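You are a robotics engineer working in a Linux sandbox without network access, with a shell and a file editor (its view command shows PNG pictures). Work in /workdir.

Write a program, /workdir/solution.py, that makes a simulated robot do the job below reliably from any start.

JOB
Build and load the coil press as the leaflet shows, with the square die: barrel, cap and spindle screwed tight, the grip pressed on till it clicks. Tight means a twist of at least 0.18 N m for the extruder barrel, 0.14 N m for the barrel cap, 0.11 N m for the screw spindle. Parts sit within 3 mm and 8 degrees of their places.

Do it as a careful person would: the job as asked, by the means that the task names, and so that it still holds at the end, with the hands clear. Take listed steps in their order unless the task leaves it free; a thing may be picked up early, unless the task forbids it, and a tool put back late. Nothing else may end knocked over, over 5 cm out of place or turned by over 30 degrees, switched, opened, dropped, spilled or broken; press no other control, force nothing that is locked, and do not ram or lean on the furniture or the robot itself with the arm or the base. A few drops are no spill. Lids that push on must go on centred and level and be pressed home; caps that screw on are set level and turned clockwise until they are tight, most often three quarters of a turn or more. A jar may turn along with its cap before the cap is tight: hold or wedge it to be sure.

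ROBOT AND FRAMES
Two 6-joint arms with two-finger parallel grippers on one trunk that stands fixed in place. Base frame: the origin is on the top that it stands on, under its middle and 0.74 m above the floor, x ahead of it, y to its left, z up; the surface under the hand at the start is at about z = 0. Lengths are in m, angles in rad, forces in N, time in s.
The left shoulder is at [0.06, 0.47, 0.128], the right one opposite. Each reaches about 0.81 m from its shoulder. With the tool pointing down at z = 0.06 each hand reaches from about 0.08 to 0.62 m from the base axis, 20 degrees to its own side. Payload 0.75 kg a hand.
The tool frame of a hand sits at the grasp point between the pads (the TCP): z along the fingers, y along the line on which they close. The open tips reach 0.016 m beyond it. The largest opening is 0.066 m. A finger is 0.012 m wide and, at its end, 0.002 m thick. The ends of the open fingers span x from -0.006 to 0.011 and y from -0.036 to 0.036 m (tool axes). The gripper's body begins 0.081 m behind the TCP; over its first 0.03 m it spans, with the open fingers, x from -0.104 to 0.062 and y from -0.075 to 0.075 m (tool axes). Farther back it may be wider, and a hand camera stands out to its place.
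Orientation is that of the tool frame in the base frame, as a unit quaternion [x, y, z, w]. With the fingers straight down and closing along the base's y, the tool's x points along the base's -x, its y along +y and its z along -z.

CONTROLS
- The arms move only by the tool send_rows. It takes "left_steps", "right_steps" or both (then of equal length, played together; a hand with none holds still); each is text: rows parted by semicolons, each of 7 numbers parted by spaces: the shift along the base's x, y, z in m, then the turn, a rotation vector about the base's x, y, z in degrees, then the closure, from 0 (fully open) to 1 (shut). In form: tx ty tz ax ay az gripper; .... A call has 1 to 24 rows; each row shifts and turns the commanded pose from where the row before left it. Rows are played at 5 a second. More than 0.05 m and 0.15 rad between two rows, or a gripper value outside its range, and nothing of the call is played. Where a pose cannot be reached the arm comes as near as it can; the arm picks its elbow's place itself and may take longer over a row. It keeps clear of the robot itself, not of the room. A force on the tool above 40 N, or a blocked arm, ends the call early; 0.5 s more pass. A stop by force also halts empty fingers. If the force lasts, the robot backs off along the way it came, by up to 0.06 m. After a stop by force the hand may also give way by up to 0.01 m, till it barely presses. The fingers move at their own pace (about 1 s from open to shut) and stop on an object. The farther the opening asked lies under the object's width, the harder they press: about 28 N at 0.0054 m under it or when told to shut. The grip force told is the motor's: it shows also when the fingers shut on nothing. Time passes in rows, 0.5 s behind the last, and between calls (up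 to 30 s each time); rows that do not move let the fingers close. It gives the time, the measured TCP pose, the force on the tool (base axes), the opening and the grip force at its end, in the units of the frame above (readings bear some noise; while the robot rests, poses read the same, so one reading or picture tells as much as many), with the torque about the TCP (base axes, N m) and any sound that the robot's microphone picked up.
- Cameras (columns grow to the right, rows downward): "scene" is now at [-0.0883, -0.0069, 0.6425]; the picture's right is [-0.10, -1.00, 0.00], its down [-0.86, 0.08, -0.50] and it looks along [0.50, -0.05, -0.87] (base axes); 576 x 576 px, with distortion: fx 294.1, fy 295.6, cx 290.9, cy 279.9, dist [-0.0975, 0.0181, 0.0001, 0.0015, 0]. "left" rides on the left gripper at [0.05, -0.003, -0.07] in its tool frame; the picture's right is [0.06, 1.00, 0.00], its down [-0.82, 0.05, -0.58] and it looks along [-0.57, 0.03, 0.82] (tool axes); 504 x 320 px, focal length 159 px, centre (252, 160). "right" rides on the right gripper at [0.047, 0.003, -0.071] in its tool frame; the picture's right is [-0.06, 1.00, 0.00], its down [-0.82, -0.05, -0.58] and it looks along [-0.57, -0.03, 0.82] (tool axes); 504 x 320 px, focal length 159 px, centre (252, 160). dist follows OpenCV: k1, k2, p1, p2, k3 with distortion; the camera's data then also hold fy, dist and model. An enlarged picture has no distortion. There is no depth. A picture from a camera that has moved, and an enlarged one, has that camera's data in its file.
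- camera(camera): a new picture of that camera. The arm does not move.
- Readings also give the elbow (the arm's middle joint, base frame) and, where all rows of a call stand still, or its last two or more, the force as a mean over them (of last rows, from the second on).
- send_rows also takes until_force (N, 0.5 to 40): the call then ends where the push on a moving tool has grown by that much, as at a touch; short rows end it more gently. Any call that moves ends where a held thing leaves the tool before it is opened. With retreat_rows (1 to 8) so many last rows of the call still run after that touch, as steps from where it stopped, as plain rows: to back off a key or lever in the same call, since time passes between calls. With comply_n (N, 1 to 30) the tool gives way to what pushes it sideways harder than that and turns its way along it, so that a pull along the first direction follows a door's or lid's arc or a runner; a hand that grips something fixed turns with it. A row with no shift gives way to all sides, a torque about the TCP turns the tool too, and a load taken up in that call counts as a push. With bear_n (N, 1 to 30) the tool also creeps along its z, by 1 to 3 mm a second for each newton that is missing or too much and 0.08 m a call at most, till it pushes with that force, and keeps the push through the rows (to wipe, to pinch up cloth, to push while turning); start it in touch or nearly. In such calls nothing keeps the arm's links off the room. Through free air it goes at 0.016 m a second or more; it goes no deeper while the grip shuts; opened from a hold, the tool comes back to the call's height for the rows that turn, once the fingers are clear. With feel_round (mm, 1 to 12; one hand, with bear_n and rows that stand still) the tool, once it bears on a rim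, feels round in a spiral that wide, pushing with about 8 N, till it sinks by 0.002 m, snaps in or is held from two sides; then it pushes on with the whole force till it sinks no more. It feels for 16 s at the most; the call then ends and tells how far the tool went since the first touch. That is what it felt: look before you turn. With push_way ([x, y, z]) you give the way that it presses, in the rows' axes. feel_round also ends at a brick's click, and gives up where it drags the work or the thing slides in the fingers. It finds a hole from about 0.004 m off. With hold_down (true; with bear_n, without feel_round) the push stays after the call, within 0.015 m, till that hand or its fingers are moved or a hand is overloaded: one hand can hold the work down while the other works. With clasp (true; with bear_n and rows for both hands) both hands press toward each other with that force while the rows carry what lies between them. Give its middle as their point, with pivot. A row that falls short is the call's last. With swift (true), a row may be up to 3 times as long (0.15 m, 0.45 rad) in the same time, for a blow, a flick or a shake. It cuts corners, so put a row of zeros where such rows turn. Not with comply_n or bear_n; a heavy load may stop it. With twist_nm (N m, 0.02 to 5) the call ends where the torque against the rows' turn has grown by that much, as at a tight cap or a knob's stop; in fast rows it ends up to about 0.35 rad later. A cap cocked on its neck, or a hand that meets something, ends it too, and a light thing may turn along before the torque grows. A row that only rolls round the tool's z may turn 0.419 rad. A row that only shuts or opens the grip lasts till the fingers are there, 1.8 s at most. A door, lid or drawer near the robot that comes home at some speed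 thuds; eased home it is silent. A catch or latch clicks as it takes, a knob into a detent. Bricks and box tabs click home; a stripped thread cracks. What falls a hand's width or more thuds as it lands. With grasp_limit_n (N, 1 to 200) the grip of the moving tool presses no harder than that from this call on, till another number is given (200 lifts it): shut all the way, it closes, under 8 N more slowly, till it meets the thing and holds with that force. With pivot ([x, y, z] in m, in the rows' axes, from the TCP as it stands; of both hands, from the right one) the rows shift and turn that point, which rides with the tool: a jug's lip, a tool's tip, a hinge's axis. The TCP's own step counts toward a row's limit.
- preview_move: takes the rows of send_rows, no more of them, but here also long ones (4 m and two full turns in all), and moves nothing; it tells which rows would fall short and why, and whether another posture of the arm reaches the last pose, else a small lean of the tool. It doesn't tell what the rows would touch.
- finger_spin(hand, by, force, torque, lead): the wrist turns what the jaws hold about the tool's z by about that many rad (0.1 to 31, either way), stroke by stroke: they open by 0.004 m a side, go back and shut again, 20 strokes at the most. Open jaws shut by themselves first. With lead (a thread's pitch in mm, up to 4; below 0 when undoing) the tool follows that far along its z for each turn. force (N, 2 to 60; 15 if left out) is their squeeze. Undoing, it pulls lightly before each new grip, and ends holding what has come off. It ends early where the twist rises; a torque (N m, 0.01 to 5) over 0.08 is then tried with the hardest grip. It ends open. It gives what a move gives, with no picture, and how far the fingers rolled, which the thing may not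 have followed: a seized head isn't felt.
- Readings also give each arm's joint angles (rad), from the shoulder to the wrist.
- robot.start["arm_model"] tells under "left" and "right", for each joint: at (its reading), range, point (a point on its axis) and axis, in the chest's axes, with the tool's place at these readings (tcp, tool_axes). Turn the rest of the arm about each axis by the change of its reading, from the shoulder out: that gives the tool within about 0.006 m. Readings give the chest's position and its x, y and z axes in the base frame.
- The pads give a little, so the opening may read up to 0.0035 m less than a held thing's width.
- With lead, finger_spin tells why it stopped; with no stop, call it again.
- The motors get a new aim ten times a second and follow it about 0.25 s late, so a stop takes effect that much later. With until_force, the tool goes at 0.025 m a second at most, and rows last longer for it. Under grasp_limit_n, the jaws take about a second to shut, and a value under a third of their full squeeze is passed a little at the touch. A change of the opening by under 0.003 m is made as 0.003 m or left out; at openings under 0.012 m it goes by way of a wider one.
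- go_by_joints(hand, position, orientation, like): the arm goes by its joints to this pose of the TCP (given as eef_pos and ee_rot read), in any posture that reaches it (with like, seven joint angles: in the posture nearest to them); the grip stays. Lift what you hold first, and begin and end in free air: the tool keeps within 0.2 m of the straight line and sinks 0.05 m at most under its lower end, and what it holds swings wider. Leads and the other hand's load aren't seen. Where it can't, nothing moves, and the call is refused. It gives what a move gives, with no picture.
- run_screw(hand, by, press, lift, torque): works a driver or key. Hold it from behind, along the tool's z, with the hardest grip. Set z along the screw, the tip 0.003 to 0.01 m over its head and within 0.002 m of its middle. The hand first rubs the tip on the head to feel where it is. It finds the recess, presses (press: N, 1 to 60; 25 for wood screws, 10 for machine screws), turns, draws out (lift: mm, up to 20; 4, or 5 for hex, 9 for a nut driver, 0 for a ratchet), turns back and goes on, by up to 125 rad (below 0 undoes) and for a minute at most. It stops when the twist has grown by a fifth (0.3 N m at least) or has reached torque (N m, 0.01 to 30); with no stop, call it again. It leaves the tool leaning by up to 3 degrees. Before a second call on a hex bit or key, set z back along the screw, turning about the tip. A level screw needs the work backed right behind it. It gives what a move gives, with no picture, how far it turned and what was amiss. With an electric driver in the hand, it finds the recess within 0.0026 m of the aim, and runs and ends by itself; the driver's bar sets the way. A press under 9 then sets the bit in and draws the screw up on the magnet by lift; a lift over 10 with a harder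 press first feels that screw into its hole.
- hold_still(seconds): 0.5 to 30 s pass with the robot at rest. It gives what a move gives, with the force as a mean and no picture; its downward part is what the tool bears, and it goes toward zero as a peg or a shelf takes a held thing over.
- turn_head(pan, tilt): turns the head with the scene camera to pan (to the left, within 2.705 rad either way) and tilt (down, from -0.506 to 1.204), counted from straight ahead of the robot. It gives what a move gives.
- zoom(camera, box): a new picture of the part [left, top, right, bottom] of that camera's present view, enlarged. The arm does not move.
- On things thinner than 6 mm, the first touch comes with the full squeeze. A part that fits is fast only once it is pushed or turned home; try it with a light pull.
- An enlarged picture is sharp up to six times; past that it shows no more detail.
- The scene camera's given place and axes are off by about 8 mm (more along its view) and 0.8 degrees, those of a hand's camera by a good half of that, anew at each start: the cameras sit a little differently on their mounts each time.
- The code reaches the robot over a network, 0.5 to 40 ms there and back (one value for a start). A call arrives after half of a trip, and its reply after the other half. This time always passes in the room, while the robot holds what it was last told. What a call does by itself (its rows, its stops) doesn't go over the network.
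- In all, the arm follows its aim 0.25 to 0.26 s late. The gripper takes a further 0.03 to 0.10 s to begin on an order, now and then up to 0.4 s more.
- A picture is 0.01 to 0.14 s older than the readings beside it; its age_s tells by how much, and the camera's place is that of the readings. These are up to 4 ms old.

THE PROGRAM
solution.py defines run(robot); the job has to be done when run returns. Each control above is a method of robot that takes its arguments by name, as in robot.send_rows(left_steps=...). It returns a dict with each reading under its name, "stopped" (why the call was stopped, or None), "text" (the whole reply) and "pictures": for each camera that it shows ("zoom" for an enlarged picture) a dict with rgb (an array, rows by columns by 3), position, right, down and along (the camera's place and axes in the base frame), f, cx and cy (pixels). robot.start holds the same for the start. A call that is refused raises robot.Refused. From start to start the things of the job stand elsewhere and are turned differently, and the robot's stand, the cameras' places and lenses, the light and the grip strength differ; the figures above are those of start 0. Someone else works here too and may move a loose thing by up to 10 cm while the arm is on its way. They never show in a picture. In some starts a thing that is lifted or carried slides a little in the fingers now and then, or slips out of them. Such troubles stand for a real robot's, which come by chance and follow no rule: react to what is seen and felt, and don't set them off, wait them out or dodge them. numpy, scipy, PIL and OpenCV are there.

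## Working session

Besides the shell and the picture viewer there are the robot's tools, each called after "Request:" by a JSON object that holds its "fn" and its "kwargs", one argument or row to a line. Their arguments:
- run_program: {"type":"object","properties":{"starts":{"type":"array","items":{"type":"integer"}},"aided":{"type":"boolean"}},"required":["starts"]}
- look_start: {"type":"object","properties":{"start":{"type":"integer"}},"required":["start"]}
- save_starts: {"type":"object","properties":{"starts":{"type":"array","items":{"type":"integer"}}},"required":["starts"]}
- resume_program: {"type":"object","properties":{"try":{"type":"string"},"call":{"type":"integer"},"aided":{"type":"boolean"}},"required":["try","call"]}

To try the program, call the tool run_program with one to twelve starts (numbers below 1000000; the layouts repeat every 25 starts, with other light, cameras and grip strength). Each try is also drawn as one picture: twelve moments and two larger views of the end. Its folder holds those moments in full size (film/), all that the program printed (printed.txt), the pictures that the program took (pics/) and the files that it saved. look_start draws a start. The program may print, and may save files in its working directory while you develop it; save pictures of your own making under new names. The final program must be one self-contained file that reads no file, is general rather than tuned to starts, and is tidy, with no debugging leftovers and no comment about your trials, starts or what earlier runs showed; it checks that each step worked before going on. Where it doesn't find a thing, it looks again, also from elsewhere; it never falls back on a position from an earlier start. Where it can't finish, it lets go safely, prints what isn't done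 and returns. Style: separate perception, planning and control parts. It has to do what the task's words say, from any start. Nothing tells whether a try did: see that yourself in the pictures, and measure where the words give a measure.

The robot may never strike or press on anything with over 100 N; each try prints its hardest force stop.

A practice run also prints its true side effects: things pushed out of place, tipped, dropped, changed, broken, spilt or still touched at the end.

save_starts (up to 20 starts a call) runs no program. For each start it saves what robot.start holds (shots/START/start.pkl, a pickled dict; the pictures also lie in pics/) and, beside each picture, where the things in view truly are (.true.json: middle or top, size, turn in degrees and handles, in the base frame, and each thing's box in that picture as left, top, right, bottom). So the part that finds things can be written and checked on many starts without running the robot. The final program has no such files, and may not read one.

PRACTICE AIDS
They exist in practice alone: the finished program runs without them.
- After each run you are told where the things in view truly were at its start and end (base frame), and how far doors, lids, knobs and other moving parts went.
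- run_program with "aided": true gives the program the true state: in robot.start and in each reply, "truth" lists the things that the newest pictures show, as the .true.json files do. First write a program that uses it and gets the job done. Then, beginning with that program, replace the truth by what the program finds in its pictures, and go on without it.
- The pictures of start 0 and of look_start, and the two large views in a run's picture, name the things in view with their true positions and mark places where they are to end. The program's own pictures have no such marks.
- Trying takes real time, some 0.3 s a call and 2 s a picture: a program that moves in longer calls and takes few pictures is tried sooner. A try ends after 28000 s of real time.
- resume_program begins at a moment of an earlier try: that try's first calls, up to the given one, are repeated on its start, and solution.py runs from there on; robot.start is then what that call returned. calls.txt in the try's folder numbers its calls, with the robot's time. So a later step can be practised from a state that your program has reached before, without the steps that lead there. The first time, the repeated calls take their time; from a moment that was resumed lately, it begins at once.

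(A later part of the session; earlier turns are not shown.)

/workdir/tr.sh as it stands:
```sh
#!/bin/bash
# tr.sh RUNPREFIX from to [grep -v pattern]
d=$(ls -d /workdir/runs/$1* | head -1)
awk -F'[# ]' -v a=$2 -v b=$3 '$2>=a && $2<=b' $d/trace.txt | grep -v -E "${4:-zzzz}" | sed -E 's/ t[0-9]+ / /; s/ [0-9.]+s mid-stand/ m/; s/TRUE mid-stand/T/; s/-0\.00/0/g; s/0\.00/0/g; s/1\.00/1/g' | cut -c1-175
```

View /workdir/view/a.png

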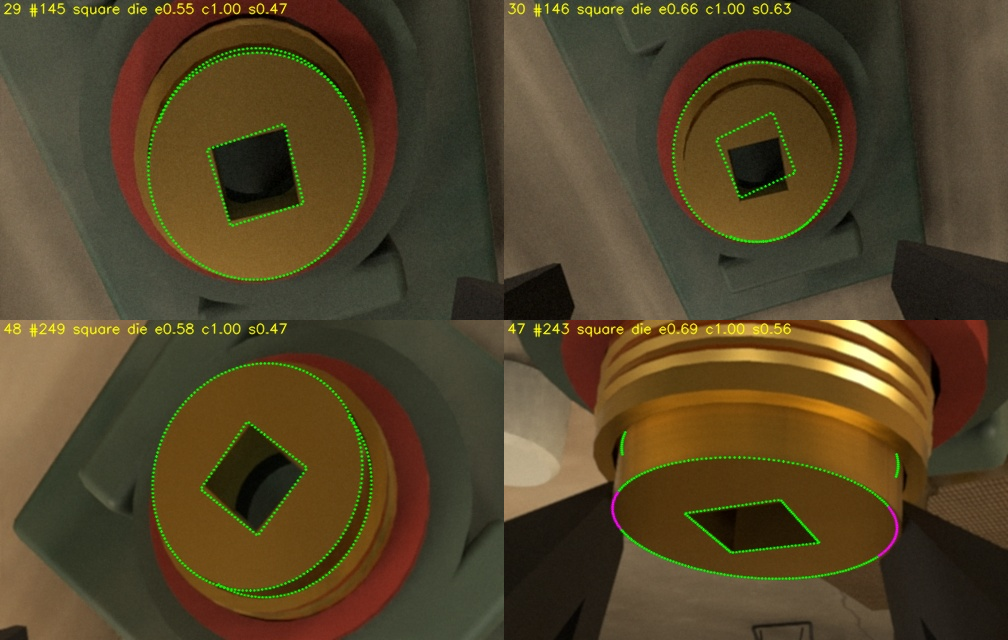

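```bash
cd /workdir; ./tr.sh 050_start125 325 356 "place |deliv|ferry|checkp| stand \[|survey|picked" | cut -c1-150; echo; ./tr.sh 050_start125 408 419 "place |deliv|ferry|checkp| stand \[|survey|picked" | cut -c1-150; echo;  ./tr.sh 050_start140 510 537 "place |deliv|ferry|checkp| stand \[|survey|picked" | cut -c1-150
```

```text
#325  c62 r ta clay plug [358.2 48.0 40.2](-0.50 -0.02 0.87) e0.84 c1 s0.71 d [-1.7 -1.2 -0.2] m [-164.9 124.3 37.8] T [-165.0 126.0 40.0] y-138 t30
#325 held [14.9 -0.0 25.5](-0.62 0.01 -0.79) op 0.0304
#330  c64 r ta clay plug [516.6 -77.0 178.9](0.01 0.01 1) e0.80 c1 s0.69 d [-0.0 -0.0 -0.0] m [-0.4 -0.6 179.4] T [0.0 -1.0 179.0] y123 t0
#330 held [14.9 -0.0 25.5](-0.62 0.01 -0.79) op 0.0304
#330 LEAD r terracotta clay plug lean 38 stretch 0.88 [0.0 0.0]
#331     foot [-2.3 -1.8 159.3] aim [-1.9 -1.6 160.0] tilt 0.15 F [-19 -17  -9]
#332     foot [-3.5 -2.2 149.1] aim [-1.9 -1.6 150.0] tilt 0.16 F [14 13  8]
#333     foot [-0.4 -0.3 142.3] aim [1.9 1.6 149.0] tilt 0.17 F [-14 -12  -3]
#334  c65 r ta clay plug [520.9 -73.5 151.2](0.13 0.16 0.98) e0.44 c1 s0.41 d [4.1 3.7 -2.6] m [5.3 4.8 151.5] T [1.0 0.0 153.0] y123 t10
#335  c66 r ta clay plug [519.9 -74.4 152.1](0.16 0.18 0.97) e0.57 c1 s0.50 d [0.3 0.5 -2.3] m [4.6 4.2 152.3] T [1.0 0.0 153.0] y123 t10
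#335 held [12.3 -0.3 28.8](-0.67 0.05 -0.74) op 0.0304
#336     foot [2.4 2.7 140.4] aim [2.0 1.3 138.0] tilt 0.01 F [18 17  5]
#336 led in [2.4 2.7 140.4] tilt 0.01 F [18. 17.  5.] op 30.4
#337  c67 r ta clay plug [518.6 -73.7 152.2](0 -0.01 1) e0.51 c1 s0.42 d [-0.9 -0.0 0.3] m [1.5 2.5 152.7] T [-1.0 -1.0 153.0] y124 t5
#337   on press [2.7 -1.4 140.7](-0.01 0 1) yaw -4
#343  c68 r ta clay plug [519.9 -75.2 86.6](-0.16 0.01 0.99) e0.59 c1 s0.48 d [0.8 1.3 1.0] m [0.8 1.3 87.0] T [0.0 0.0 86.0] y116 t0
#343   on press [1.2 -2.7 75.1](0.01 0.16 0.99) yaw -0
#344  c69 r ta clay plug [518.7 -70.3 146.2](-0.13 -0.28 0.95) e0.60 c1 s0.55 d [0.0 2.6 -11.9] m [0.0 2.6 146.1] T [0.0 0.0 86.0] y116 t0
#344   on press [6.1 -1.5 134.7](-0.28 0.12 0.95) yaw -92
#344 >> The terracotta clay plug is not in its seat.
#347  c70 r ta clay plug [516.5 -75.7 145.1](-0.05 -0.03 1) e0.55 c0.49 s0.36 d [-1.3 -2.3 -0.6] m [-1.3 0.3 145.6] T [0.0 0.0 86.0] y116 t0
#351  c71 r ta clay plug [516.9 -77.7 144.8](-0.02 -0.04 1) e0.54 c0.46 s0.34 d [-0.5 -4.4 -0.8] m [-0.4 -1.7 145.3] T [0.0 0.0 86.0] y116 t0
#351 >> Trouble: the terracotta clay plug is not where it was seen.
#356  c72 r ta clay plug [516.5 -75.0 86.0](-0.01 0.01 1) e0.73 c1 s0.73 d [-0.7 1.5 0.5] m [-0.7 1.5 86.5] T [0.0 0.0 86.0] y116 t0
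#356   on press [1.4 0.6 74.5](0.01 0.01 1) yaw -0
#356 >> The terracotta clay plug is in place.
#356 ===== white clay plug wall 497

#411  c87 l ruder piston [518.4 -75.1 175.1](0.01 -0.02 1) e0.75 c1 s0.62 d [-0.1 0.1 -0.2] m [0.1 1.4 173.2] T [2.0 0.0 173.0] y-149 t1
#411 held [19.4 0.2 22.7](-0.83 -0.01 -0.56) op 0.0304
#411 LEAD l extruder piston lean 56 stretch 0.95 [0.0 0.0]
#412     foot [2.0 -2.6 150.9] aim [1.6 -1.9 160.0] tilt 0.13 F [ 21 -22   1]
#413     foot [1.2 -2.2 159.0] aim [1.6 -1.9 160.0] tilt 0.15 F [ 18 -20   1]
#414     foot [-0.1 0.5 147.6] aim [1.6 -1.9 150.0] tilt 0.13 F [ 8 -8  7]
#415     foot [-2.2 2.3 144.4] aim [-1.6 1.9 149.0] tilt 0.14 F [ 24 -25   1]
#416  c88 l ruder piston [517.4 -76.1 156.6](-0.15 0.19 0.97) e0.60 c1 s0.48 d [0.7 -0.9 0.1] m [-2.4 2.4 154.4] T [-1.0 1.0 154.0] y-150 t14
#416 held [18.2 -0.0 24.5](-0.77 0 -0.64) op 0.0304
#417     foot [-0.7 1.2 145.7] aim [0.6 -1.0 139.1] tilt 0.10 F [-21  21  -4]
#417 led in [-0.7 1.2 145.7] tilt 0.10 F [-21.  21.  -4.] op 30.4
#418  c89 l ruder piston [518.0 -76.0 157.8](-0.09 0.14 0.99) e0.68 c1 s0.56 d [0.0 -0.1 0.1] m [-1.3 2.0 155.8] T [1.0 0.0 156.0] y-150 t9
#418   on press [0.6 0.4 145.9](0.14 0.09 0.99) yaw -139
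#418 >> The extruder piston stayed on the rim.

#511  c84 l ta clay plug [335.9 61.1 48.6](1 -0.07 0.02) e0.74 c1 s0.62 d [-0.6 0.1 -3.0] m [-253.3 -89.3 37.1] T [-251.0 -88.0 43.0] y87 t90
#511 held [21.9 0.1 22.9](-0.89 0.01 -0.45) op 0.0306
#516  c86 l ta clay plug [602.1 150.4 171.9](0 -0.01 1) e0.69 c1 s0.57 d [-0.1 -0.0 -0.0] m [-0.4 -0.3 181.2] T [2.0 0.0 174.0] y119 t179
#516 held [22.0 0.1 22.9](-0.89 0.01 -0.45) op 0.0306
#516 LEAD l terracotta clay plug lean 63 stretch 0.85 [0.0 0.0]
#517     foot [-2.6 -0.9 160.8] aim [-2.5 -0.1 160.0] tilt 0.15 F [-16  14  -3]
#518     foot [-2.6 -0.3 148.3] aim [-2.5 -0.1 150.0] tilt 0.15 F [ 6 -5  6]
#519     foot [-1.3 -0.1 145.8] aim [2.5 0.1 149.0] tilt 0.16 F [-22  16  -1]
#520  c87 l ta clay plug [608.5 150.8 149.6](0.18 0.01 0.98) e0.53 c1 s0.39 d [7.7 0.3 1.0] m [8.2 0.3 158.7] T [3.0 0.0 150.0] y119 t170
#521  c88 l ta clay plug [608.3 151.7 147.8](0.18 0.01 0.98) e0.62 c1 s0.44 d [1.0 0.8 -3.2] m [8.0 1.1 157.0] T [3.0 0.0 150.0] y119 t170
#521 held [16.8 -0.1 28.2](-0.90 0.01 -0.43) op 0.0306
#522     foot [6.4 0.0 148.9] aim [5.0 0.1 138.0] tilt 0.02 F [ 15 -12   5]
#522 led in [6.4 0.0 148.9] tilt 0.02 F [ 15. -12.   5.] op 30.6
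#523  c89 l ta clay plug [607.8 151.1 150.3](0.06 0 1) e0.47 c1 s0.32 d [-0.0 0.4 -1.2] m [6.0 0.5 159.6] T [1.0 1.0 150.0] y118 t178
#523   on press [-5.2 -1.3 147.7](-0.06 -0.01 1) yaw -154
#523 >> The terracotta clay plug stayed on the rim.
#525  c90 l ta clay plug [602.2 149.4 167.1](-0.05 0.01 1) e0.72 c1 s0.59 d [-7.2 -0.1 -2.5] m [-0.8 -1.1 176.4] T [2.0 0.0 168.0] y118 t178
#525 held [21.9 0.1 23.1](-0.89 0.01 -0.45) op 0.0306
#529  c92 l ta clay plug [602.4 151.6 173.7](0 0 1) e0.70 c1 s0.57 d [-0.2 -0.1 -0.0] m [-0.5 1.0 183.3] T [3.0 1.0 175.0] y119 t179
#529 held [22.0 0.1 22.8](-0.89 0.01 -0.45) op 0.0306
#529 LEAD l terracotta clay plug lean 63 stretch 0.85 [2.0 0.0]
#530     foot [0.1 0.3 160.0] aim [-0.5 -0.0 160.0] tilt 0.14 F [-17  15  -4]
#531     foot [-2.2 0.1 146.1] aim [-0.5 -0.0 150.0] tilt 0.16 F [ 2 -3  7]
#532     foot [0.7 -0.0 146.5] aim [4.5 0.3 149.0] tilt 0.17 F [-21  15   0]
#533  c93 l ta clay plug [606.0 149.1 149.2](0.12 0.02 0.99) e0.46 c1 s0.35 d [1.8 -1.2 0.5] m [4.6 -1.2 158.8] T [6.0 0.0 152.0] y119 t170
#534  c94 l ta clay plug [599.9 149.3 150.7](0.17 0.01 0.99) e0.61 c1 s0.42 d [-10.2 -1.4 -0.5] m [-1.0 -1.0 160.2] T [6.0 0.0 152.0] y119 t170
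#534 held [22.7 -0.8 18.6](-0.89 0.02 -0.45) op 0.0303
#535     foot [-3.3 -1.2 147.1] aim [-4.0 -1.2 138.0] tilt 0.01 F [ 12 -12   5]
#535 led in [-3.3 -1.2 147.1] tilt 0.01 F [ 12. -12.   5.] op 30.6
#536  c95 l ta clay plug [610.8 156.5 150.6](-0.11 -0.05 0.99) e0.49 c1 s0.34 d [10.2 6.6 1.1] m [6.7 5.5 160.2] T [3.0 0.0 150.0] y119 t180
#536   on press [-7.0 -7.1 148.3](0.10 0.06 0.99) yaw -153
#536 >> The terracotta clay plug stayed on the rim.
```

```bash
cd /workdir && wc src/p*_*.py && cat src/p0_head.py src/p1_models.py
```

```text
   115    366   3024 src/p0_head.py
   264   1815  13190 src/p1_models.py
   483   2888  23996 src/p2_vision.py
   409   2574  21141 src/p3_planning.py
   227   1176  10061 src/p4_control.py
   335   1705  16423 src/p5_job.py
   315   1678  15429 src/p6_build.py
  2148  12202 103264 total
"""Builds and loads the coil press as its leaflet shows.

Parts of this file: geometry, part models, perception, planning, control, the job.
Lengths are in m and angles in rad, except in the part models, which are in mm.
"""
from dataclasses import dataclass, replace
from functools import cached_property
from itertools import product

import cv2
import numpy as np
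from scipy.optimize import least_squares
from scipy.spatial.distance import cdist
from scipy.spatial.transform import Rotation


class Trouble(Exception):
    """A step did not work out; the message says what was seen or felt."""


# ======================================================================================
# Geometry
# ======================================================================================

X, Y, Z = np.eye(3)


def rot(vector):
    return Rotation.from_rotvec(vector).as_matrix()


def rotvec(matrix):
    return Rotation.from_matrix(matrix).as_rotvec()


def rot_y(angle):
    c, s = np.cos(angle), np.sin(angle)
    return np.array([[c, 0, s], [0, 1, 0], [-s, 0, c]])


def rot_z(angle):
    c, s = np.cos(angle), np.sin(angle)
    return np.array([[c, -s, 0], [s, c, 0], [0, 0, 1]])


def norm(vector):
    return float(np.linalg.norm(vector))


def unit(vector):
    return np.asarray(vector, float) / (norm(vector) + 1e-12)


def wrap(angle, period=2 * np.pi):
    return (angle + period / 2) % period - period / 2


def angle_between(a, b):
    return float(np.arccos(np.clip(unit(a) @ unit(b), -1, 1)))


def turn_onto(a, b):
    """The least rotation that takes direction a to direction b."""
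    axis = np.cross(a, b)
    if norm(axis) < 1e-9:
        axis = np.cross(a, X if abs(unit(a)[0]) < 0.9 else Y)
    return rot(unit(axis) * angle_between(a, b))


def around(count, start=0.0):
    return start + np.arange(count) * 2 * np.pi / count


def heading(azimuth):
    return np.array([np.cos(azimuth), np.sin(azimuth), 0.0])


class Pose:
    """A rigid transform: rotation R, then shift p."""

    def __init__(self, R=None, p=(0, 0, 0)):
        self.R = np.eye(3) if R is None else R
        self.p = np.array(p, float)

    def __matmul__(self, other):
        return Pose(self.R @ other.R, self.p + self.R @ other.p)

    def __call__(self, points):
        return np.asarray(points) @ self.R.T + self.p

    @property
    def inv(self):
        return Pose(self.R.T, -self.R.T @ self.p)

    @property
    def axis(self):
        return self.R[:, 2]

    @property
    def yaw(self):
        return float(np.arctan2(self.R[1, 0], self.R[0, 0]))

    def at(self, height):
        """The point that far along the pose's own z."""
        return self.p + height * self.axis

    def shifted(self, shift):
        return Pose(self.R, self.p + shift)

    def turned(self, R, about):
        return Pose(R @ self.R, about + R @ (self.p - about))

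    def toward(self, other, share):
        return Pose(rot(share * rotvec(other.R @ self.R.T)) @ self.R,
                    self.p + share * (other.p - self.p))


# ======================================================================================
# Part models (mm; origin on the axis at the lower end, z up as built in)
# ======================================================================================

class Shape:
    """A body of tubes and boxes, with the edges that a picture of it shows.

    tubes: (z0, z1, inner radius, outer radius); boxes: (low corner, high corner);
    circles: (z, radius); ribs: circles that show only from close by;
    flanks: (z0, z1, radius) of outlines; lines: (end, end);
    screen: another shape in the same frame that may hide these edges.
    """

    def __init__(self, tubes=(), boxes=(), circles=(), ribs=(), flanks=(), lines=(), screen=None):
        self.screen = screen
        self.ribs = np.reshape(ribs, (-1, 2)) / 1000
        self.tubes = np.reshape(tubes, (-1, 4)) / 1000
        self.boxes = np.reshape(boxes, (-1, 2, 3)) / 1000
        self.circles = np.reshape(circles, (-1, 2)) / 1000
        self.flanks = np.reshape(flanks, (-1, 3)) / 1000
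        self.lines = np.reshape(lines, (-1, 2, 3)) / 1000

    def contains(self, points, skin=0.0003):
        radius, z = np.hypot(points[..., 0], points[..., 1]), points[..., 2]
        inside = np.zeros(z.shape, bool)
        for z0, z1, inner, outer in self.tubes:
            inside |= ((z > z0 + skin) & (z < z1 - skin) & (radius < outer - skin)
                       & (radius >= (inner + skin if inner else 0)))
        for low, high in self.boxes:
            inside |= ((points > low + skin) & (points < high - skin)).all(-1)
        return inside | self.screen.contains(points) if self.screen else inside

    def distance(self, points):
        """Signed distance of points from the body, its bores counted as filled."""
        radius, z = np.hypot(points[:, 0], points[:, 1]), points[:, 2]
        excess = [np.column_stack([radius - outer, np.maximum(z0 - z, z - z1)])
                  for z0, z1, _, outer in self.tubes]
        excess += [np.maximum(low - points, points - high) for low, high in self.boxes]
        return np.min([np.linalg.norm(np.maximum(e, 0), axis=1) + np.minimum(e.max(1), 0)
                       for e in excess], axis=0)

    def edges(self, eye, step, close=False):
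        """Points and tangents of the edges that can be seen from the point eye."""
        points, tangents, lines = [], [], list(self.lines)
        for z, radius in [*self.circles, *self.ribs] if close else self.circles:
            a = around(max(8, int(2 * np.pi * radius / step)))
            points.append(np.column_stack([radius * np.cos(a), radius * np.sin(a), z + 0 * a]))
            tangents.append(np.column_stack([-np.sin(a), np.cos(a), 0 * a]))
        for z0, z1, radius in self.flanks:
            spread = np.arccos(radius / max(np.hypot(eye[0], eye[1]), radius))
            for side in (-spread, spread) if spread > 0.2 else ():
                foot = radius * heading(np.arctan2(eye[1], eye[0]) + side)
                lines.append((foot + z0 * Z, foot + z1 * Z))
        for a, b in lines:
            count = max(2, int(norm(b - a) / step))
            points.append(a + np.outer((np.arange(count) + 0.5) / count, b - a))
            tangents.append(np.tile(unit(b - a), (count, 1)))
        points, tangents = np.vstack(points), np.vstack(tangents)
        rays = eye - points
        rays /= np.linalg.norm(rays, axis=1, keepdims=True)
        reach = 0.0008 * 1.16 ** np.arange(34)
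        seen = ~self.contains(points[:, None] + rays[:, None] * reach[:, None]).any(1)
        return points[seen], tangents[seen]

    @cached_property
    def hull(self):
        """Points that span the body."""
        points = [outer * heading(a) + z * Z for z0, z1, _, outer in self.tubes
                  for z in (z0, z1) for a in around(16)]
        points += [(x, y, z) for box in self.boxes
                   for x in box[:, 0] for y in box[:, 1] for z in box[:, 2]]
        return np.array(points)

    @cached_property
    def bounds(self):
        return self.hull.min(0), self.hull.max(0)

    @cached_property
    def core(self):
        """Points well inside the tubes: from any side they show the body's colour."""
        return np.array([(0.65 * outer + 0.35 * inner) * heading(a) + (z0 + k * (z1 - z0)) * Z
                         for z0, z1, inner, outer in self.tubes
                         for k in (0.25, 0.75) for a in around(8, k)])


class Heap:
    """Cloths on the table, as mounds over the covered cells of a grid."""

    def __init__(self, covered, cell):
        covered = covered.astype(np.uint8)
        outside, inside = (cv2.distanceTransform(m, cv2.DIST_L2, 5) for m in (1 - covered, covered))
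        self.beyond, self.cell = (outside - inside) * cell, cell
        self.bounds = np.zeros(3), np.array([*np.multiply(covered.shape, cell), 0.065])
        self.give = 0.004       # how deep the hand may brush into them

    def distance(self, points):
        cells = np.clip((points[:, :2] / self.cell).astype(int), 0, np.subtract(self.beyond.shape, 1))
        beyond = self.beyond[cells[:, 0], cells[:, 1]]
        slope = 0.8 * (points[:, 2] - 0.015) + 0.6 * beyond
        return np.max([beyond, slope, points[:, 2] - self.bounds[1][2]], axis=0) + self.give


def stacked(layers, screens=()):
    """One shape out of (shape, height in m) pairs on a common axis, screened by further ones."""
    def gather(name, upward):
        return 1000 * np.concatenate([getattr(shape, name) + height * np.array(upward)
                                      for shape, height in layers])

    return Shape(gather("tubes", (1, 1, 0, 0)), gather("boxes", Z), gather("circles", (1, 0)),
                 gather("ribs", (1, 0)), gather("flanks", (1, 1, 0)), gather("lines", Z),
                 stacked(screens) if screens else None)


def rectangle(x, y, z):
    corners = [(-x, -y, z), (x, -y, z), (x, y, z), (-x, y, z)]
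    return list(zip(corners, corners[1:] + corners[:1]))


def block(x, y, z):
    """An upright box with its origin in the middle of its foot."""
    posts = [((a, b, 0), (a, b, z)) for a in (-x, x) for b in (-y, y)]
    return Shape(boxes=[((-x, -y, 0), (x, y, z))],
                 lines=rectangle(x, y, 0) + rectangle(x, y, z) + posts)


def slug(height, chamfer, bands=()):
    low, high, face = chamfer, height - chamfer, 16 - chamfer
    return Shape(tubes=[(0, height, 0, face), (low, high, 0, 16)], flanks=[(low, high, 16)],
                 circles=[(0, face), (height, face)] + [(z, 16) for z in (low, high, *bands)])


@dataclass(frozen=True)
class Thread:
    pitch: float            # m
    tight: float            # the twist that counts as tight, N m
    squeeze: float          # a grip that slips only well beyond that twist, N


@dataclass(frozen=True, eq=False)
class Part:
    name: str
    colour: str
    shape: Shape
    width: float = 0        # between the fingers when it is held (m, like the next four)
    hold: float = 0         # height of the finger tips on it then
    entry: float = 0        # height over the stand's foot at which its lower end enters
    seat: float = 0         # the same once it is built in
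    sink: float = 0         # how far the hand goes down past the entry
    tip: float = 0          # tilt that leads it in; below 0 if it goes over the part beneath
    squeeze: float = 200    # most that the grip may press, N
    thread: Thread = None
    two_way: bool = False   # either end may be the top

    @property
    def height(self):
        return float(self.shape.bounds[1][2])

    @property
    def stands(self):
        """Whether it rests on its end when loose."""
        return self.height < 0.05

    @property
    def lies(self):
        """Whether it can rest on its side."""
        return self.height > 0.6 * self.width > 0.01

    def middle(self, pose):
        return pose.at(self.height / 2)


STAND = Part("stand", "brass", Shape(
    tubes=[(41, 50, 11.8, 35), (50, 64.9, 11.8, 21.5), (64.9, 68, 19.1, 21.6)],
    boxes=[((-75, -55, 0), (75, 55, 13.5)), ((32, -24.5, 0), (46, 24.5, 49)),
           ((-46, -24.5, 0), (-32, 24.5, 49))],
    circles=[(68, 21.57), (68, 19.13), (64.9, 11.84), (64.9, 19.13), (50, 35), (41, 35),
             (50, 21.4)]))
RING = Part("sealing ring", "red", Shape(
    tubes=[(0, 4.9, 22.3, 28)], circles=[(4.9, 28), (4.9, 22.3), (0, 28), (0, 22.3)]),
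    0.0057, 0.003, 0.068, 0.050, 0.003, -0.32, squeeze=20, two_way=True)
DIE = Part("square die", "brass", Shape(
    tubes=[(0, 9, 0, 18.5)], circles=[(9, 18.5), (0, 18.5)], lines=rectangle(6.7, 6.7, 9)),
    0.037, 0.0058, 0.068, 0.065, 0.006, 0.15, two_way=True)
BARREL = Part("extruder barrel", "steel", Shape(
    tubes=[(0, 23, 22.1, 26.8), (19, 95, 17.3, 21)], flanks=[(0, 23, 27.1), (23, 85, 21)],
    circles=[(0, 26.9), (0, 22.1), (23, 26.9), (23, 21), (95, 21), (95, 17.3)]),
    0.042, 0.042, 0.068, 0.0545, 0.01, -0.14, thread=Thread(0.003, 0.18, 18))
RED_PLUG = Part("terracotta clay plug", "clay", slug(24, 2),
                0.032, 0.014, 0.150, 0.074, 0.012, 0.15, squeeze=200, two_way=True)
WHITE_PLUG = Part("white clay plug", "white", slug(24, 2),
                  0.032, 0.014, 0.150, 0.098, 0.012, 0.15, squeeze=12, two_way=True)
PISTON = Part("extruder piston", "blue", slug(20, 1.6, (8.4, 11.6)),
              0.032, 0.012, 0.150, 0.122, 0.011, 0.15, two_way=True)
CAP = Part("barrel cap", "brass", Shape(
    tubes=[(0, 22, 6.4, 26.5)], flanks=[(0, 22, 26.7)], circles=[(22, 26.5), (22, 6.4), (0, 26.5)]),
    0.053, 0.007, 0.150, 0.138, 0.01, -0.14, thread=Thread(0.003, 0.14, 16))
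SPINDLE = Part("screw spindle", "steel", Shape(
    tubes=[(0, 4, 0, 2.4), (3.2, 50, 0, 5.2), (50.2, 64, 0, 13.7), (50.2, 78, 0, 4.9)],
    circles=[(0, 2.5), (50.6, 13.6), (63.5, 13.6), (77.7, 4.2)],
    flanks=[(4, 48, 5.5), (51, 63, 14), (64, 76.5, 5)],
    ribs=[(z + 3.97 * i, radius) for i in range(11) for z, radius in ((3.2, 5.1), (5.1, 5.87))]),
    0.028, 0.052, 0.160, 0.142, 0.01, thread=Thread(0.004, 0.11, 26))
GRIP = Part("black hand grip", "black", Shape(
    tubes=[(2, 18, 0, 27.6), (0, 20, 0, 25.9)], circles=[(20, 26.1), (0, 26.1)],
    flanks=[(3, 17, 28.5)]), 0.056, 0.006, 0.220, 0.2035, 0.016, -0.1)
CHARGE = [RED_PLUG, WHITE_PLUG, PISTON]     # these slide down the barrel
ORDER = [RING, DIE, BARREL, *CHARGE, CAP, SPINDLE, GRIP]

BOARD = Part("ware board", None, block(340, 130, 12))
BLOCK = Part("wooden block", "wood", Shape(
    tubes=[(0, 28, 6, 20)], boxes=[((-20, -20, 0), (20, 20, 28))], circles=[(28, 6.5)],
    lines=1000 * block(20, 20, 28).lines), 0.05)
ROUND_DIE = Part("round die", "steel", Shape(
    tubes=[(0, 9, 0, 18.5)], circles=[(9, 18.5), (0, 18.5), (9, 6.5)]), 0.037)
STRAP_DIE = Part("strap die", "black", Shape(
    tubes=[(0, 9, 0, 18.5)], circles=[(9, 18.5), (0, 18.5)]), 0.037)
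BYSTANDERS = [BLOCK, ROUND_DIE, STRAP_DIE]
RAILS = {part: Part("rails", None, block(26, 26, 8)) for part in (RING, DIE)}
LEAFLET = Part("leaflet", None, Shape(
    boxes=[((-215, -100 + i * 16.5, 0), (215, -72 + i * 16.5, 27 + i * 27)) for i in range(10)]))
LEAFLET_EDGES = Shape(
    boxes=[((-210, -96, 0), (210, 96, 0.1))],
    lines=rectangle(210, 96, 3) + [((-210, 57, 264), (210, 57, 264))]
    + [((x, -96, 3), (x, 57, 264)) for x in (-210, 210)])
MAST = Part("camera mast", None, Shape(tubes=[(0, 700, 0, 30), (0, 40, 0, 52)]))

# A finger's cross sections in the tool frame: z, lowest and highest x, and the inner and
# outer y beyond half of the opening.
FINGER = np.array([(16, -1.3, 8.6, 0, 1.8), (8, -4, 10.2, 0.7, 5.3), (-2, -7.5, 12.2, 1.7, 9.7),
                   (-15, -12, 14.9, 3, 15.3), (-30, -17, 17, 4.4, 28),
                   (-45, -22.5, 19, 5.8, 42), (-60, -28, 21, 7, 42)]) / 1000
PINCH = np.array([0.0036, 0, 0.012])    # midway between the pads


def finger_points(opening, side):
    return np.array([(x, side * (opening / 2 + y), z) for z, *across in FINGER
                     for x in across[:2] for y in across[2:]])


def finger_outline(opening):
    """The edges of both fingers as the hand's camera sees them."""
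    corners = np.array([(8.6, 0.03, 15.97), (-1.26, -0.1, 15.58), (-20.65, 5.38, -40),
                        (8.64, 1.6, 15.97), (14.89, 15.31, -15)]) + 500 * opening * Y
    lines = corners[[(0, 1), (1, 2), (3, 4), (0, 3)],]
    return Shape(boxes=[((0, 0, 0), (0.1, 0.1, 0.1))], lines=[*lines, *lines * [1, -1, 1]])


def ends(part, pose):
    """A part's pose, also seen from its other end if that may be the top."""
    return [pose, pose @ Pose(rot_y(np.pi), part.height * Z)][:1 + part.two_way]


def attitudes(part, middle):
    """Poses in which a loose part may rest with its middle at a point."""
    axes = []
    if part is not SPINDLE:
        axes += [Z] + [unit(Z + 0.45 * heading(a)) for a in around(8) if part in ORDER]
    if part.lies:
        axes += [unit(heading(a) + rise * Z) for a in around(24)[:12 if part.two_way else 24]
                 for rise in {BARREL: (-0.08,), SPINDLE: (0, 0.2)}.get(part, (0,))]
    return [Pose(turn_onto(Z, axis) @ rot_z(yaw), middle - axis * part.height / 2)
            for axis in axes for yaw in (around(5) / 4 if len(part.shape.lines) else [0])]
```

```bash
cd /workdir && cat src/p4_control.py
```

```text
# ======================================================================================
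# Control
# ======================================================================================

FULL_OPENING = 0.066
DROOP = np.array([0, -20.5, -6, 0, 0, 0]) / 1000        # mean of command minus reading
PLAY = np.array([2.2, 16, 7.6, 2.4, 2.8, 3.3]) / 1000   # half of each joint's dead band
STIFFNESS = np.array([43, 265, 227, 78, 37, 10.4])      # N m per rad


class Link:
    """Passes calls to the robot and keeps the newest readings."""

    def __init__(self, robot):
        self.robot, self.now = robot, robot.start

    def __call__(self, control, **arguments):
        try:
            reply = getattr(self.robot, control)(**arguments)
        except self.robot.Refused as refusal:
            raise Trouble(f"the robot refused: {refusal}") from refusal
        if "left_eef_pos" in reply:
            self.now = reply
        return reply


class Arm:
    """One arm with its camera. Its poses are corrected for the joints' zero errors."""

    def __init__(self, link, hand):
        self.link, self.hand = link, hand
        self.chain = Chain(link.now, hand)
        self.offsets = np.zeros(6)      # true joint angles minus their readings
        self.shift = np.zeros(3)        # from the frame of its readings to the working frame
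        self.slack = np.zeros(6)        # where each command stands in its dead band
        self.closure = 0.0
        self.parked = False
        self.lens = link.now["pictures"][hand]
        given = self.read_pose.inv @ camera_pose(self.lens)
        self.mount, self.mount_fit = find_mount(View(self.lens, given), self.opening)
        self.part, self.held = None, None       # what it holds, and where in the tool frame

    def read(self, name):
        return self.link.now[f"{self.hand}_{name}"]

    @property
    def read_pose(self):
        return Pose(Rotation.from_quat(self.read("ee_rot")).as_matrix(), self.read("eef_pos"))

    @property
    def q(self):
        return self.chain.inverse(self.read_pose.shifted(self.shift)) + self.offsets

    @property
    def pose(self):
        return self.chain.forward(self.q)

    @property
    def eye(self):
        return self.pose(self.mount.p)

    @property
    def opening(self):
        return self.read("opening")

    @property
    def load(self):
        """The pose of what it holds."""
        return self.pose @ self.held

    def rebase(self, shift):
        self.shift = self.shift + shift
        self.chain.shoulder = self.chain.shoulder + shift

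    def spheres(self):
        load = self.held(self.part.shape.hull) if self.part else ()
        return hand_spheres(self.opening, load)

    def carrying(self, target, tool):
        """The tool pose nearest to a given one that puts the load's foot and axis on a target."""
        load = tool @ self.held
        R = turn_onto(load.axis, target.axis)
        if self.part is DIE:
            R = rot_z(wrap(target.yaw - Pose(R @ load.R).yaw, np.pi / 2)) @ R
        return tool.turned(R, load.p).shifted(target.p - load.p)

    def send(self, steps, **options):
        """Play rows of shift and turn; returns why they were stopped, if they were."""
        for first in range(0, len(steps), 24):
            rows = [" ".join(f"{v:.6f}" for v in (*step[:3], *np.degrees(step[3:]), self.closure))
                    for step in steps[first:first + 24]]
            reply = self.link("send_rows", **{f"{self.hand}_steps": ";".join(rows)}, **options)
            if reply["stopped"]:
                self.relax()
                return reply["stopped"]
        return None

    def relax(self):
        """Note that the robot has put the command onto the measured pose."""
        self.slack = np.clip(-DROOP, -PLAY, PLAY)

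    def follow(self, path, force=None, rest=1, **options):
        """Go through joint postures, one a row, taking up the dead bands on the way.

        With a force, the tool is taken to be in touch, and bears on the work that hard.
        """
        start = last = self.q
        aims, slack = [start + self.slack], np.clip(self.slack, -PLAY, PLAY)
        for q in path:
            moving = np.abs(q - last) > 0.25 * np.sqrt(PLAY * 0.002)
            slack = np.where(moving, np.sign(q - last) * PLAY, slack)
            last = np.where(moving, q, last)
            bend = 0 if force is None else force @ self.chain.jacobian(q, PINCH)[:3] / STIFFNESS
            aims.append(last + slack + bend)
        poses = [self.chain.forward(aim - self.offsets + DROOP) for aim in aims]
        steps = []
        for a, b in zip(poses, poses[1:]):
            step = np.r_[b.p - a.p, rotvec(b.R @ a.R.T)]
            count = 1 + int(max(norm(step[:3]) / 0.048, norm(step[3:]) / 0.145))
            steps += [step / count] * count
        stopped = self.send(steps + [np.zeros(6)] * rest, **options)
        if not stopped:
            self.slack = aims[-1] - self.q
        if not stopped and force is None:
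            moved = (np.abs(self.q - start) > 0.004) & (np.abs(slack) == PLAY)
            self.slack = np.where(moved, slack, np.clip(self.slack, -PLAY, PLAY))
        return stopped

    def line(self, goal, step=0.012, **options):
        """Go straight to a pose, by about step a row."""
        start = self.pose
        span = max(norm(goal.p - start.p), 0.15 * norm(rotvec(goal.R @ start.R.T)))
        count = 1 + int(span / step)
        path = [self.chain.inverse(start.toward(goal, (i + 1) / count)) for i in range(count)]
        return self.follow(path, **options)

    def swing(self, start, centre, angle, sink=0.0, **options):
        """Turn from a pose about the vertical through a point, sinking by so much."""
        shares = np.linspace(0, 1, 2 + int(abs(angle) / 0.125))[1:]
        poses = [start.turned(rot_z(s * angle), centre).shifted(-s * sink * Z) for s in shares]
        return self.follow([self.chain.inverse(pose) for pose in poses], **options)

    def settle(self, goal, point=PINCH, aside=0.0005, height=0.0015, tilt=0.02, tries=8):
        """Correct until a point of the tool frame is in its place within these tolerances.

        Joints that would have to cross their dead band first are spared where others will do.
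        """
        weights, stalled = 1 / np.array([aside, aside, height, tilt, tilt, tilt]), []
        for _ in range(tries):
            q, pose = self.q, self.pose
            miss = weights * np.r_[goal(point) - pose(point), rotvec(goal.R @ pose.R.T)]
            slopes = weights[:, None] * self.chain.jacobian(q, point)

            def correction(free):
                used = slopes * free
                damping = np.diag(0.02 * (slopes ** 2).sum(0))
                step = np.linalg.solve(used.T @ used + damping, used.T @ miss)
                doubt = 0.12 * (np.abs(np.sign(step) * PLAY - self.slack) + np.abs(step) + PLAY / 4)
                return norm(np.r_[slopes @ step - miss, (slopes * doubt * free).ravel()]), step

            _, step = min(map(correction, product((0, 1), repeat=6)), key=lambda c: c[0])
            if norm(miss) < 1 or not step.any() or self.follow([q + step]):
                break
            if norm(slopes @ (self.q - q)) > 0.25 * norm(slopes @ step):
                stalled = []
            elif np.abs(sum(stalled := [*stalled, step])).max() > 0.012:    # something is in the way
                self.slack = self.slack + sum(stalled)
                break

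    def travel(self, postures):
        """Go by the joints through some postures, easing in and out."""
        corners = np.array([self.q, *postures])
        marks = np.r_[0, np.cumsum([joint_span(a, b) + 1e-9 for a, b in zip(corners, corners[1:])])]
        share = np.linspace(0, 1, 3 + int(marks[-1] / 0.08))[1:]
        along = marks[-1] * (share - 0.12 * np.sin(2 * np.pi * share))
        return self.follow(np.column_stack([np.interp(along, marks, q) for q in corners.T]))

    def open(self, width=FULL_OPENING):
        gripping = self.closure == 1
        self.closure = float(np.clip(1 - width / FULL_OPENING, 0, 1))
        self.send([np.zeros(6)])
        if gripping:
            self.relax()
        self.part = self.held = None

    def shut(self, squeeze):
        self.closure = 1.0
        self.send([np.zeros(6)], grasp_limit_n=squeeze)

    def bear_down(self, force):
        """Press straight down for a moment; returns whether something was heard to click."""
        self.send([np.zeros(6)] * 8, bear_n=force, push_way=[0, 0, -1])
        self.relax()
        return any(sound in self.link.now["text"] for sound in ("snap", "click"))

    def outlook(self, tool):
        """The geometry of the hand's whole view at a tool pose."""
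        return View(self.lens, tool @ self.mount)

    def mask(self, view, tool, load=True):
        """Hide the fingers in a view, and what they hold."""
        for side in (1, -1):
            view.hide(tool(finger_points(self.opening, side)), 2)
        if load and self.part:
            view.hide_body(self.part.shape, tool @ self.held)
        return view

    def look(self, points=None, margin=0.0, load=True):
        """A new view from the hand, enlarged on some points."""
        view = take_view(self.link, self.hand, self.outlook(self.pose), points, margin)
        return self.mask(view, self.pose, load)


def take_view(link, camera, whole, points, margin):
    """A new picture of a camera whose whole view is given, enlarged to show some points."""
    share, centre = 1.0, whole.size / 2
    if points is not None:
        pixels = whole.project(points)
        extent = np.ptp(pixels, axis=0) + 2 * margin / max(whole.pixel_size(points.mean(0)), 1e-4)
        share = np.clip((extent / whole.size).max(), 1 / 5.5, 1)
        centre = (pixels.min(0) + pixels.max(0)) / 2
    half = whole.size * share / 2
    centre = np.clip(centre, half, whole.size - half)
    box = [float(v) for v in (*(centre - half), *(centre + half))]
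    return View(link("zoom", camera=camera, box=box)["pictures"]["zoom"], whole.pose)
```

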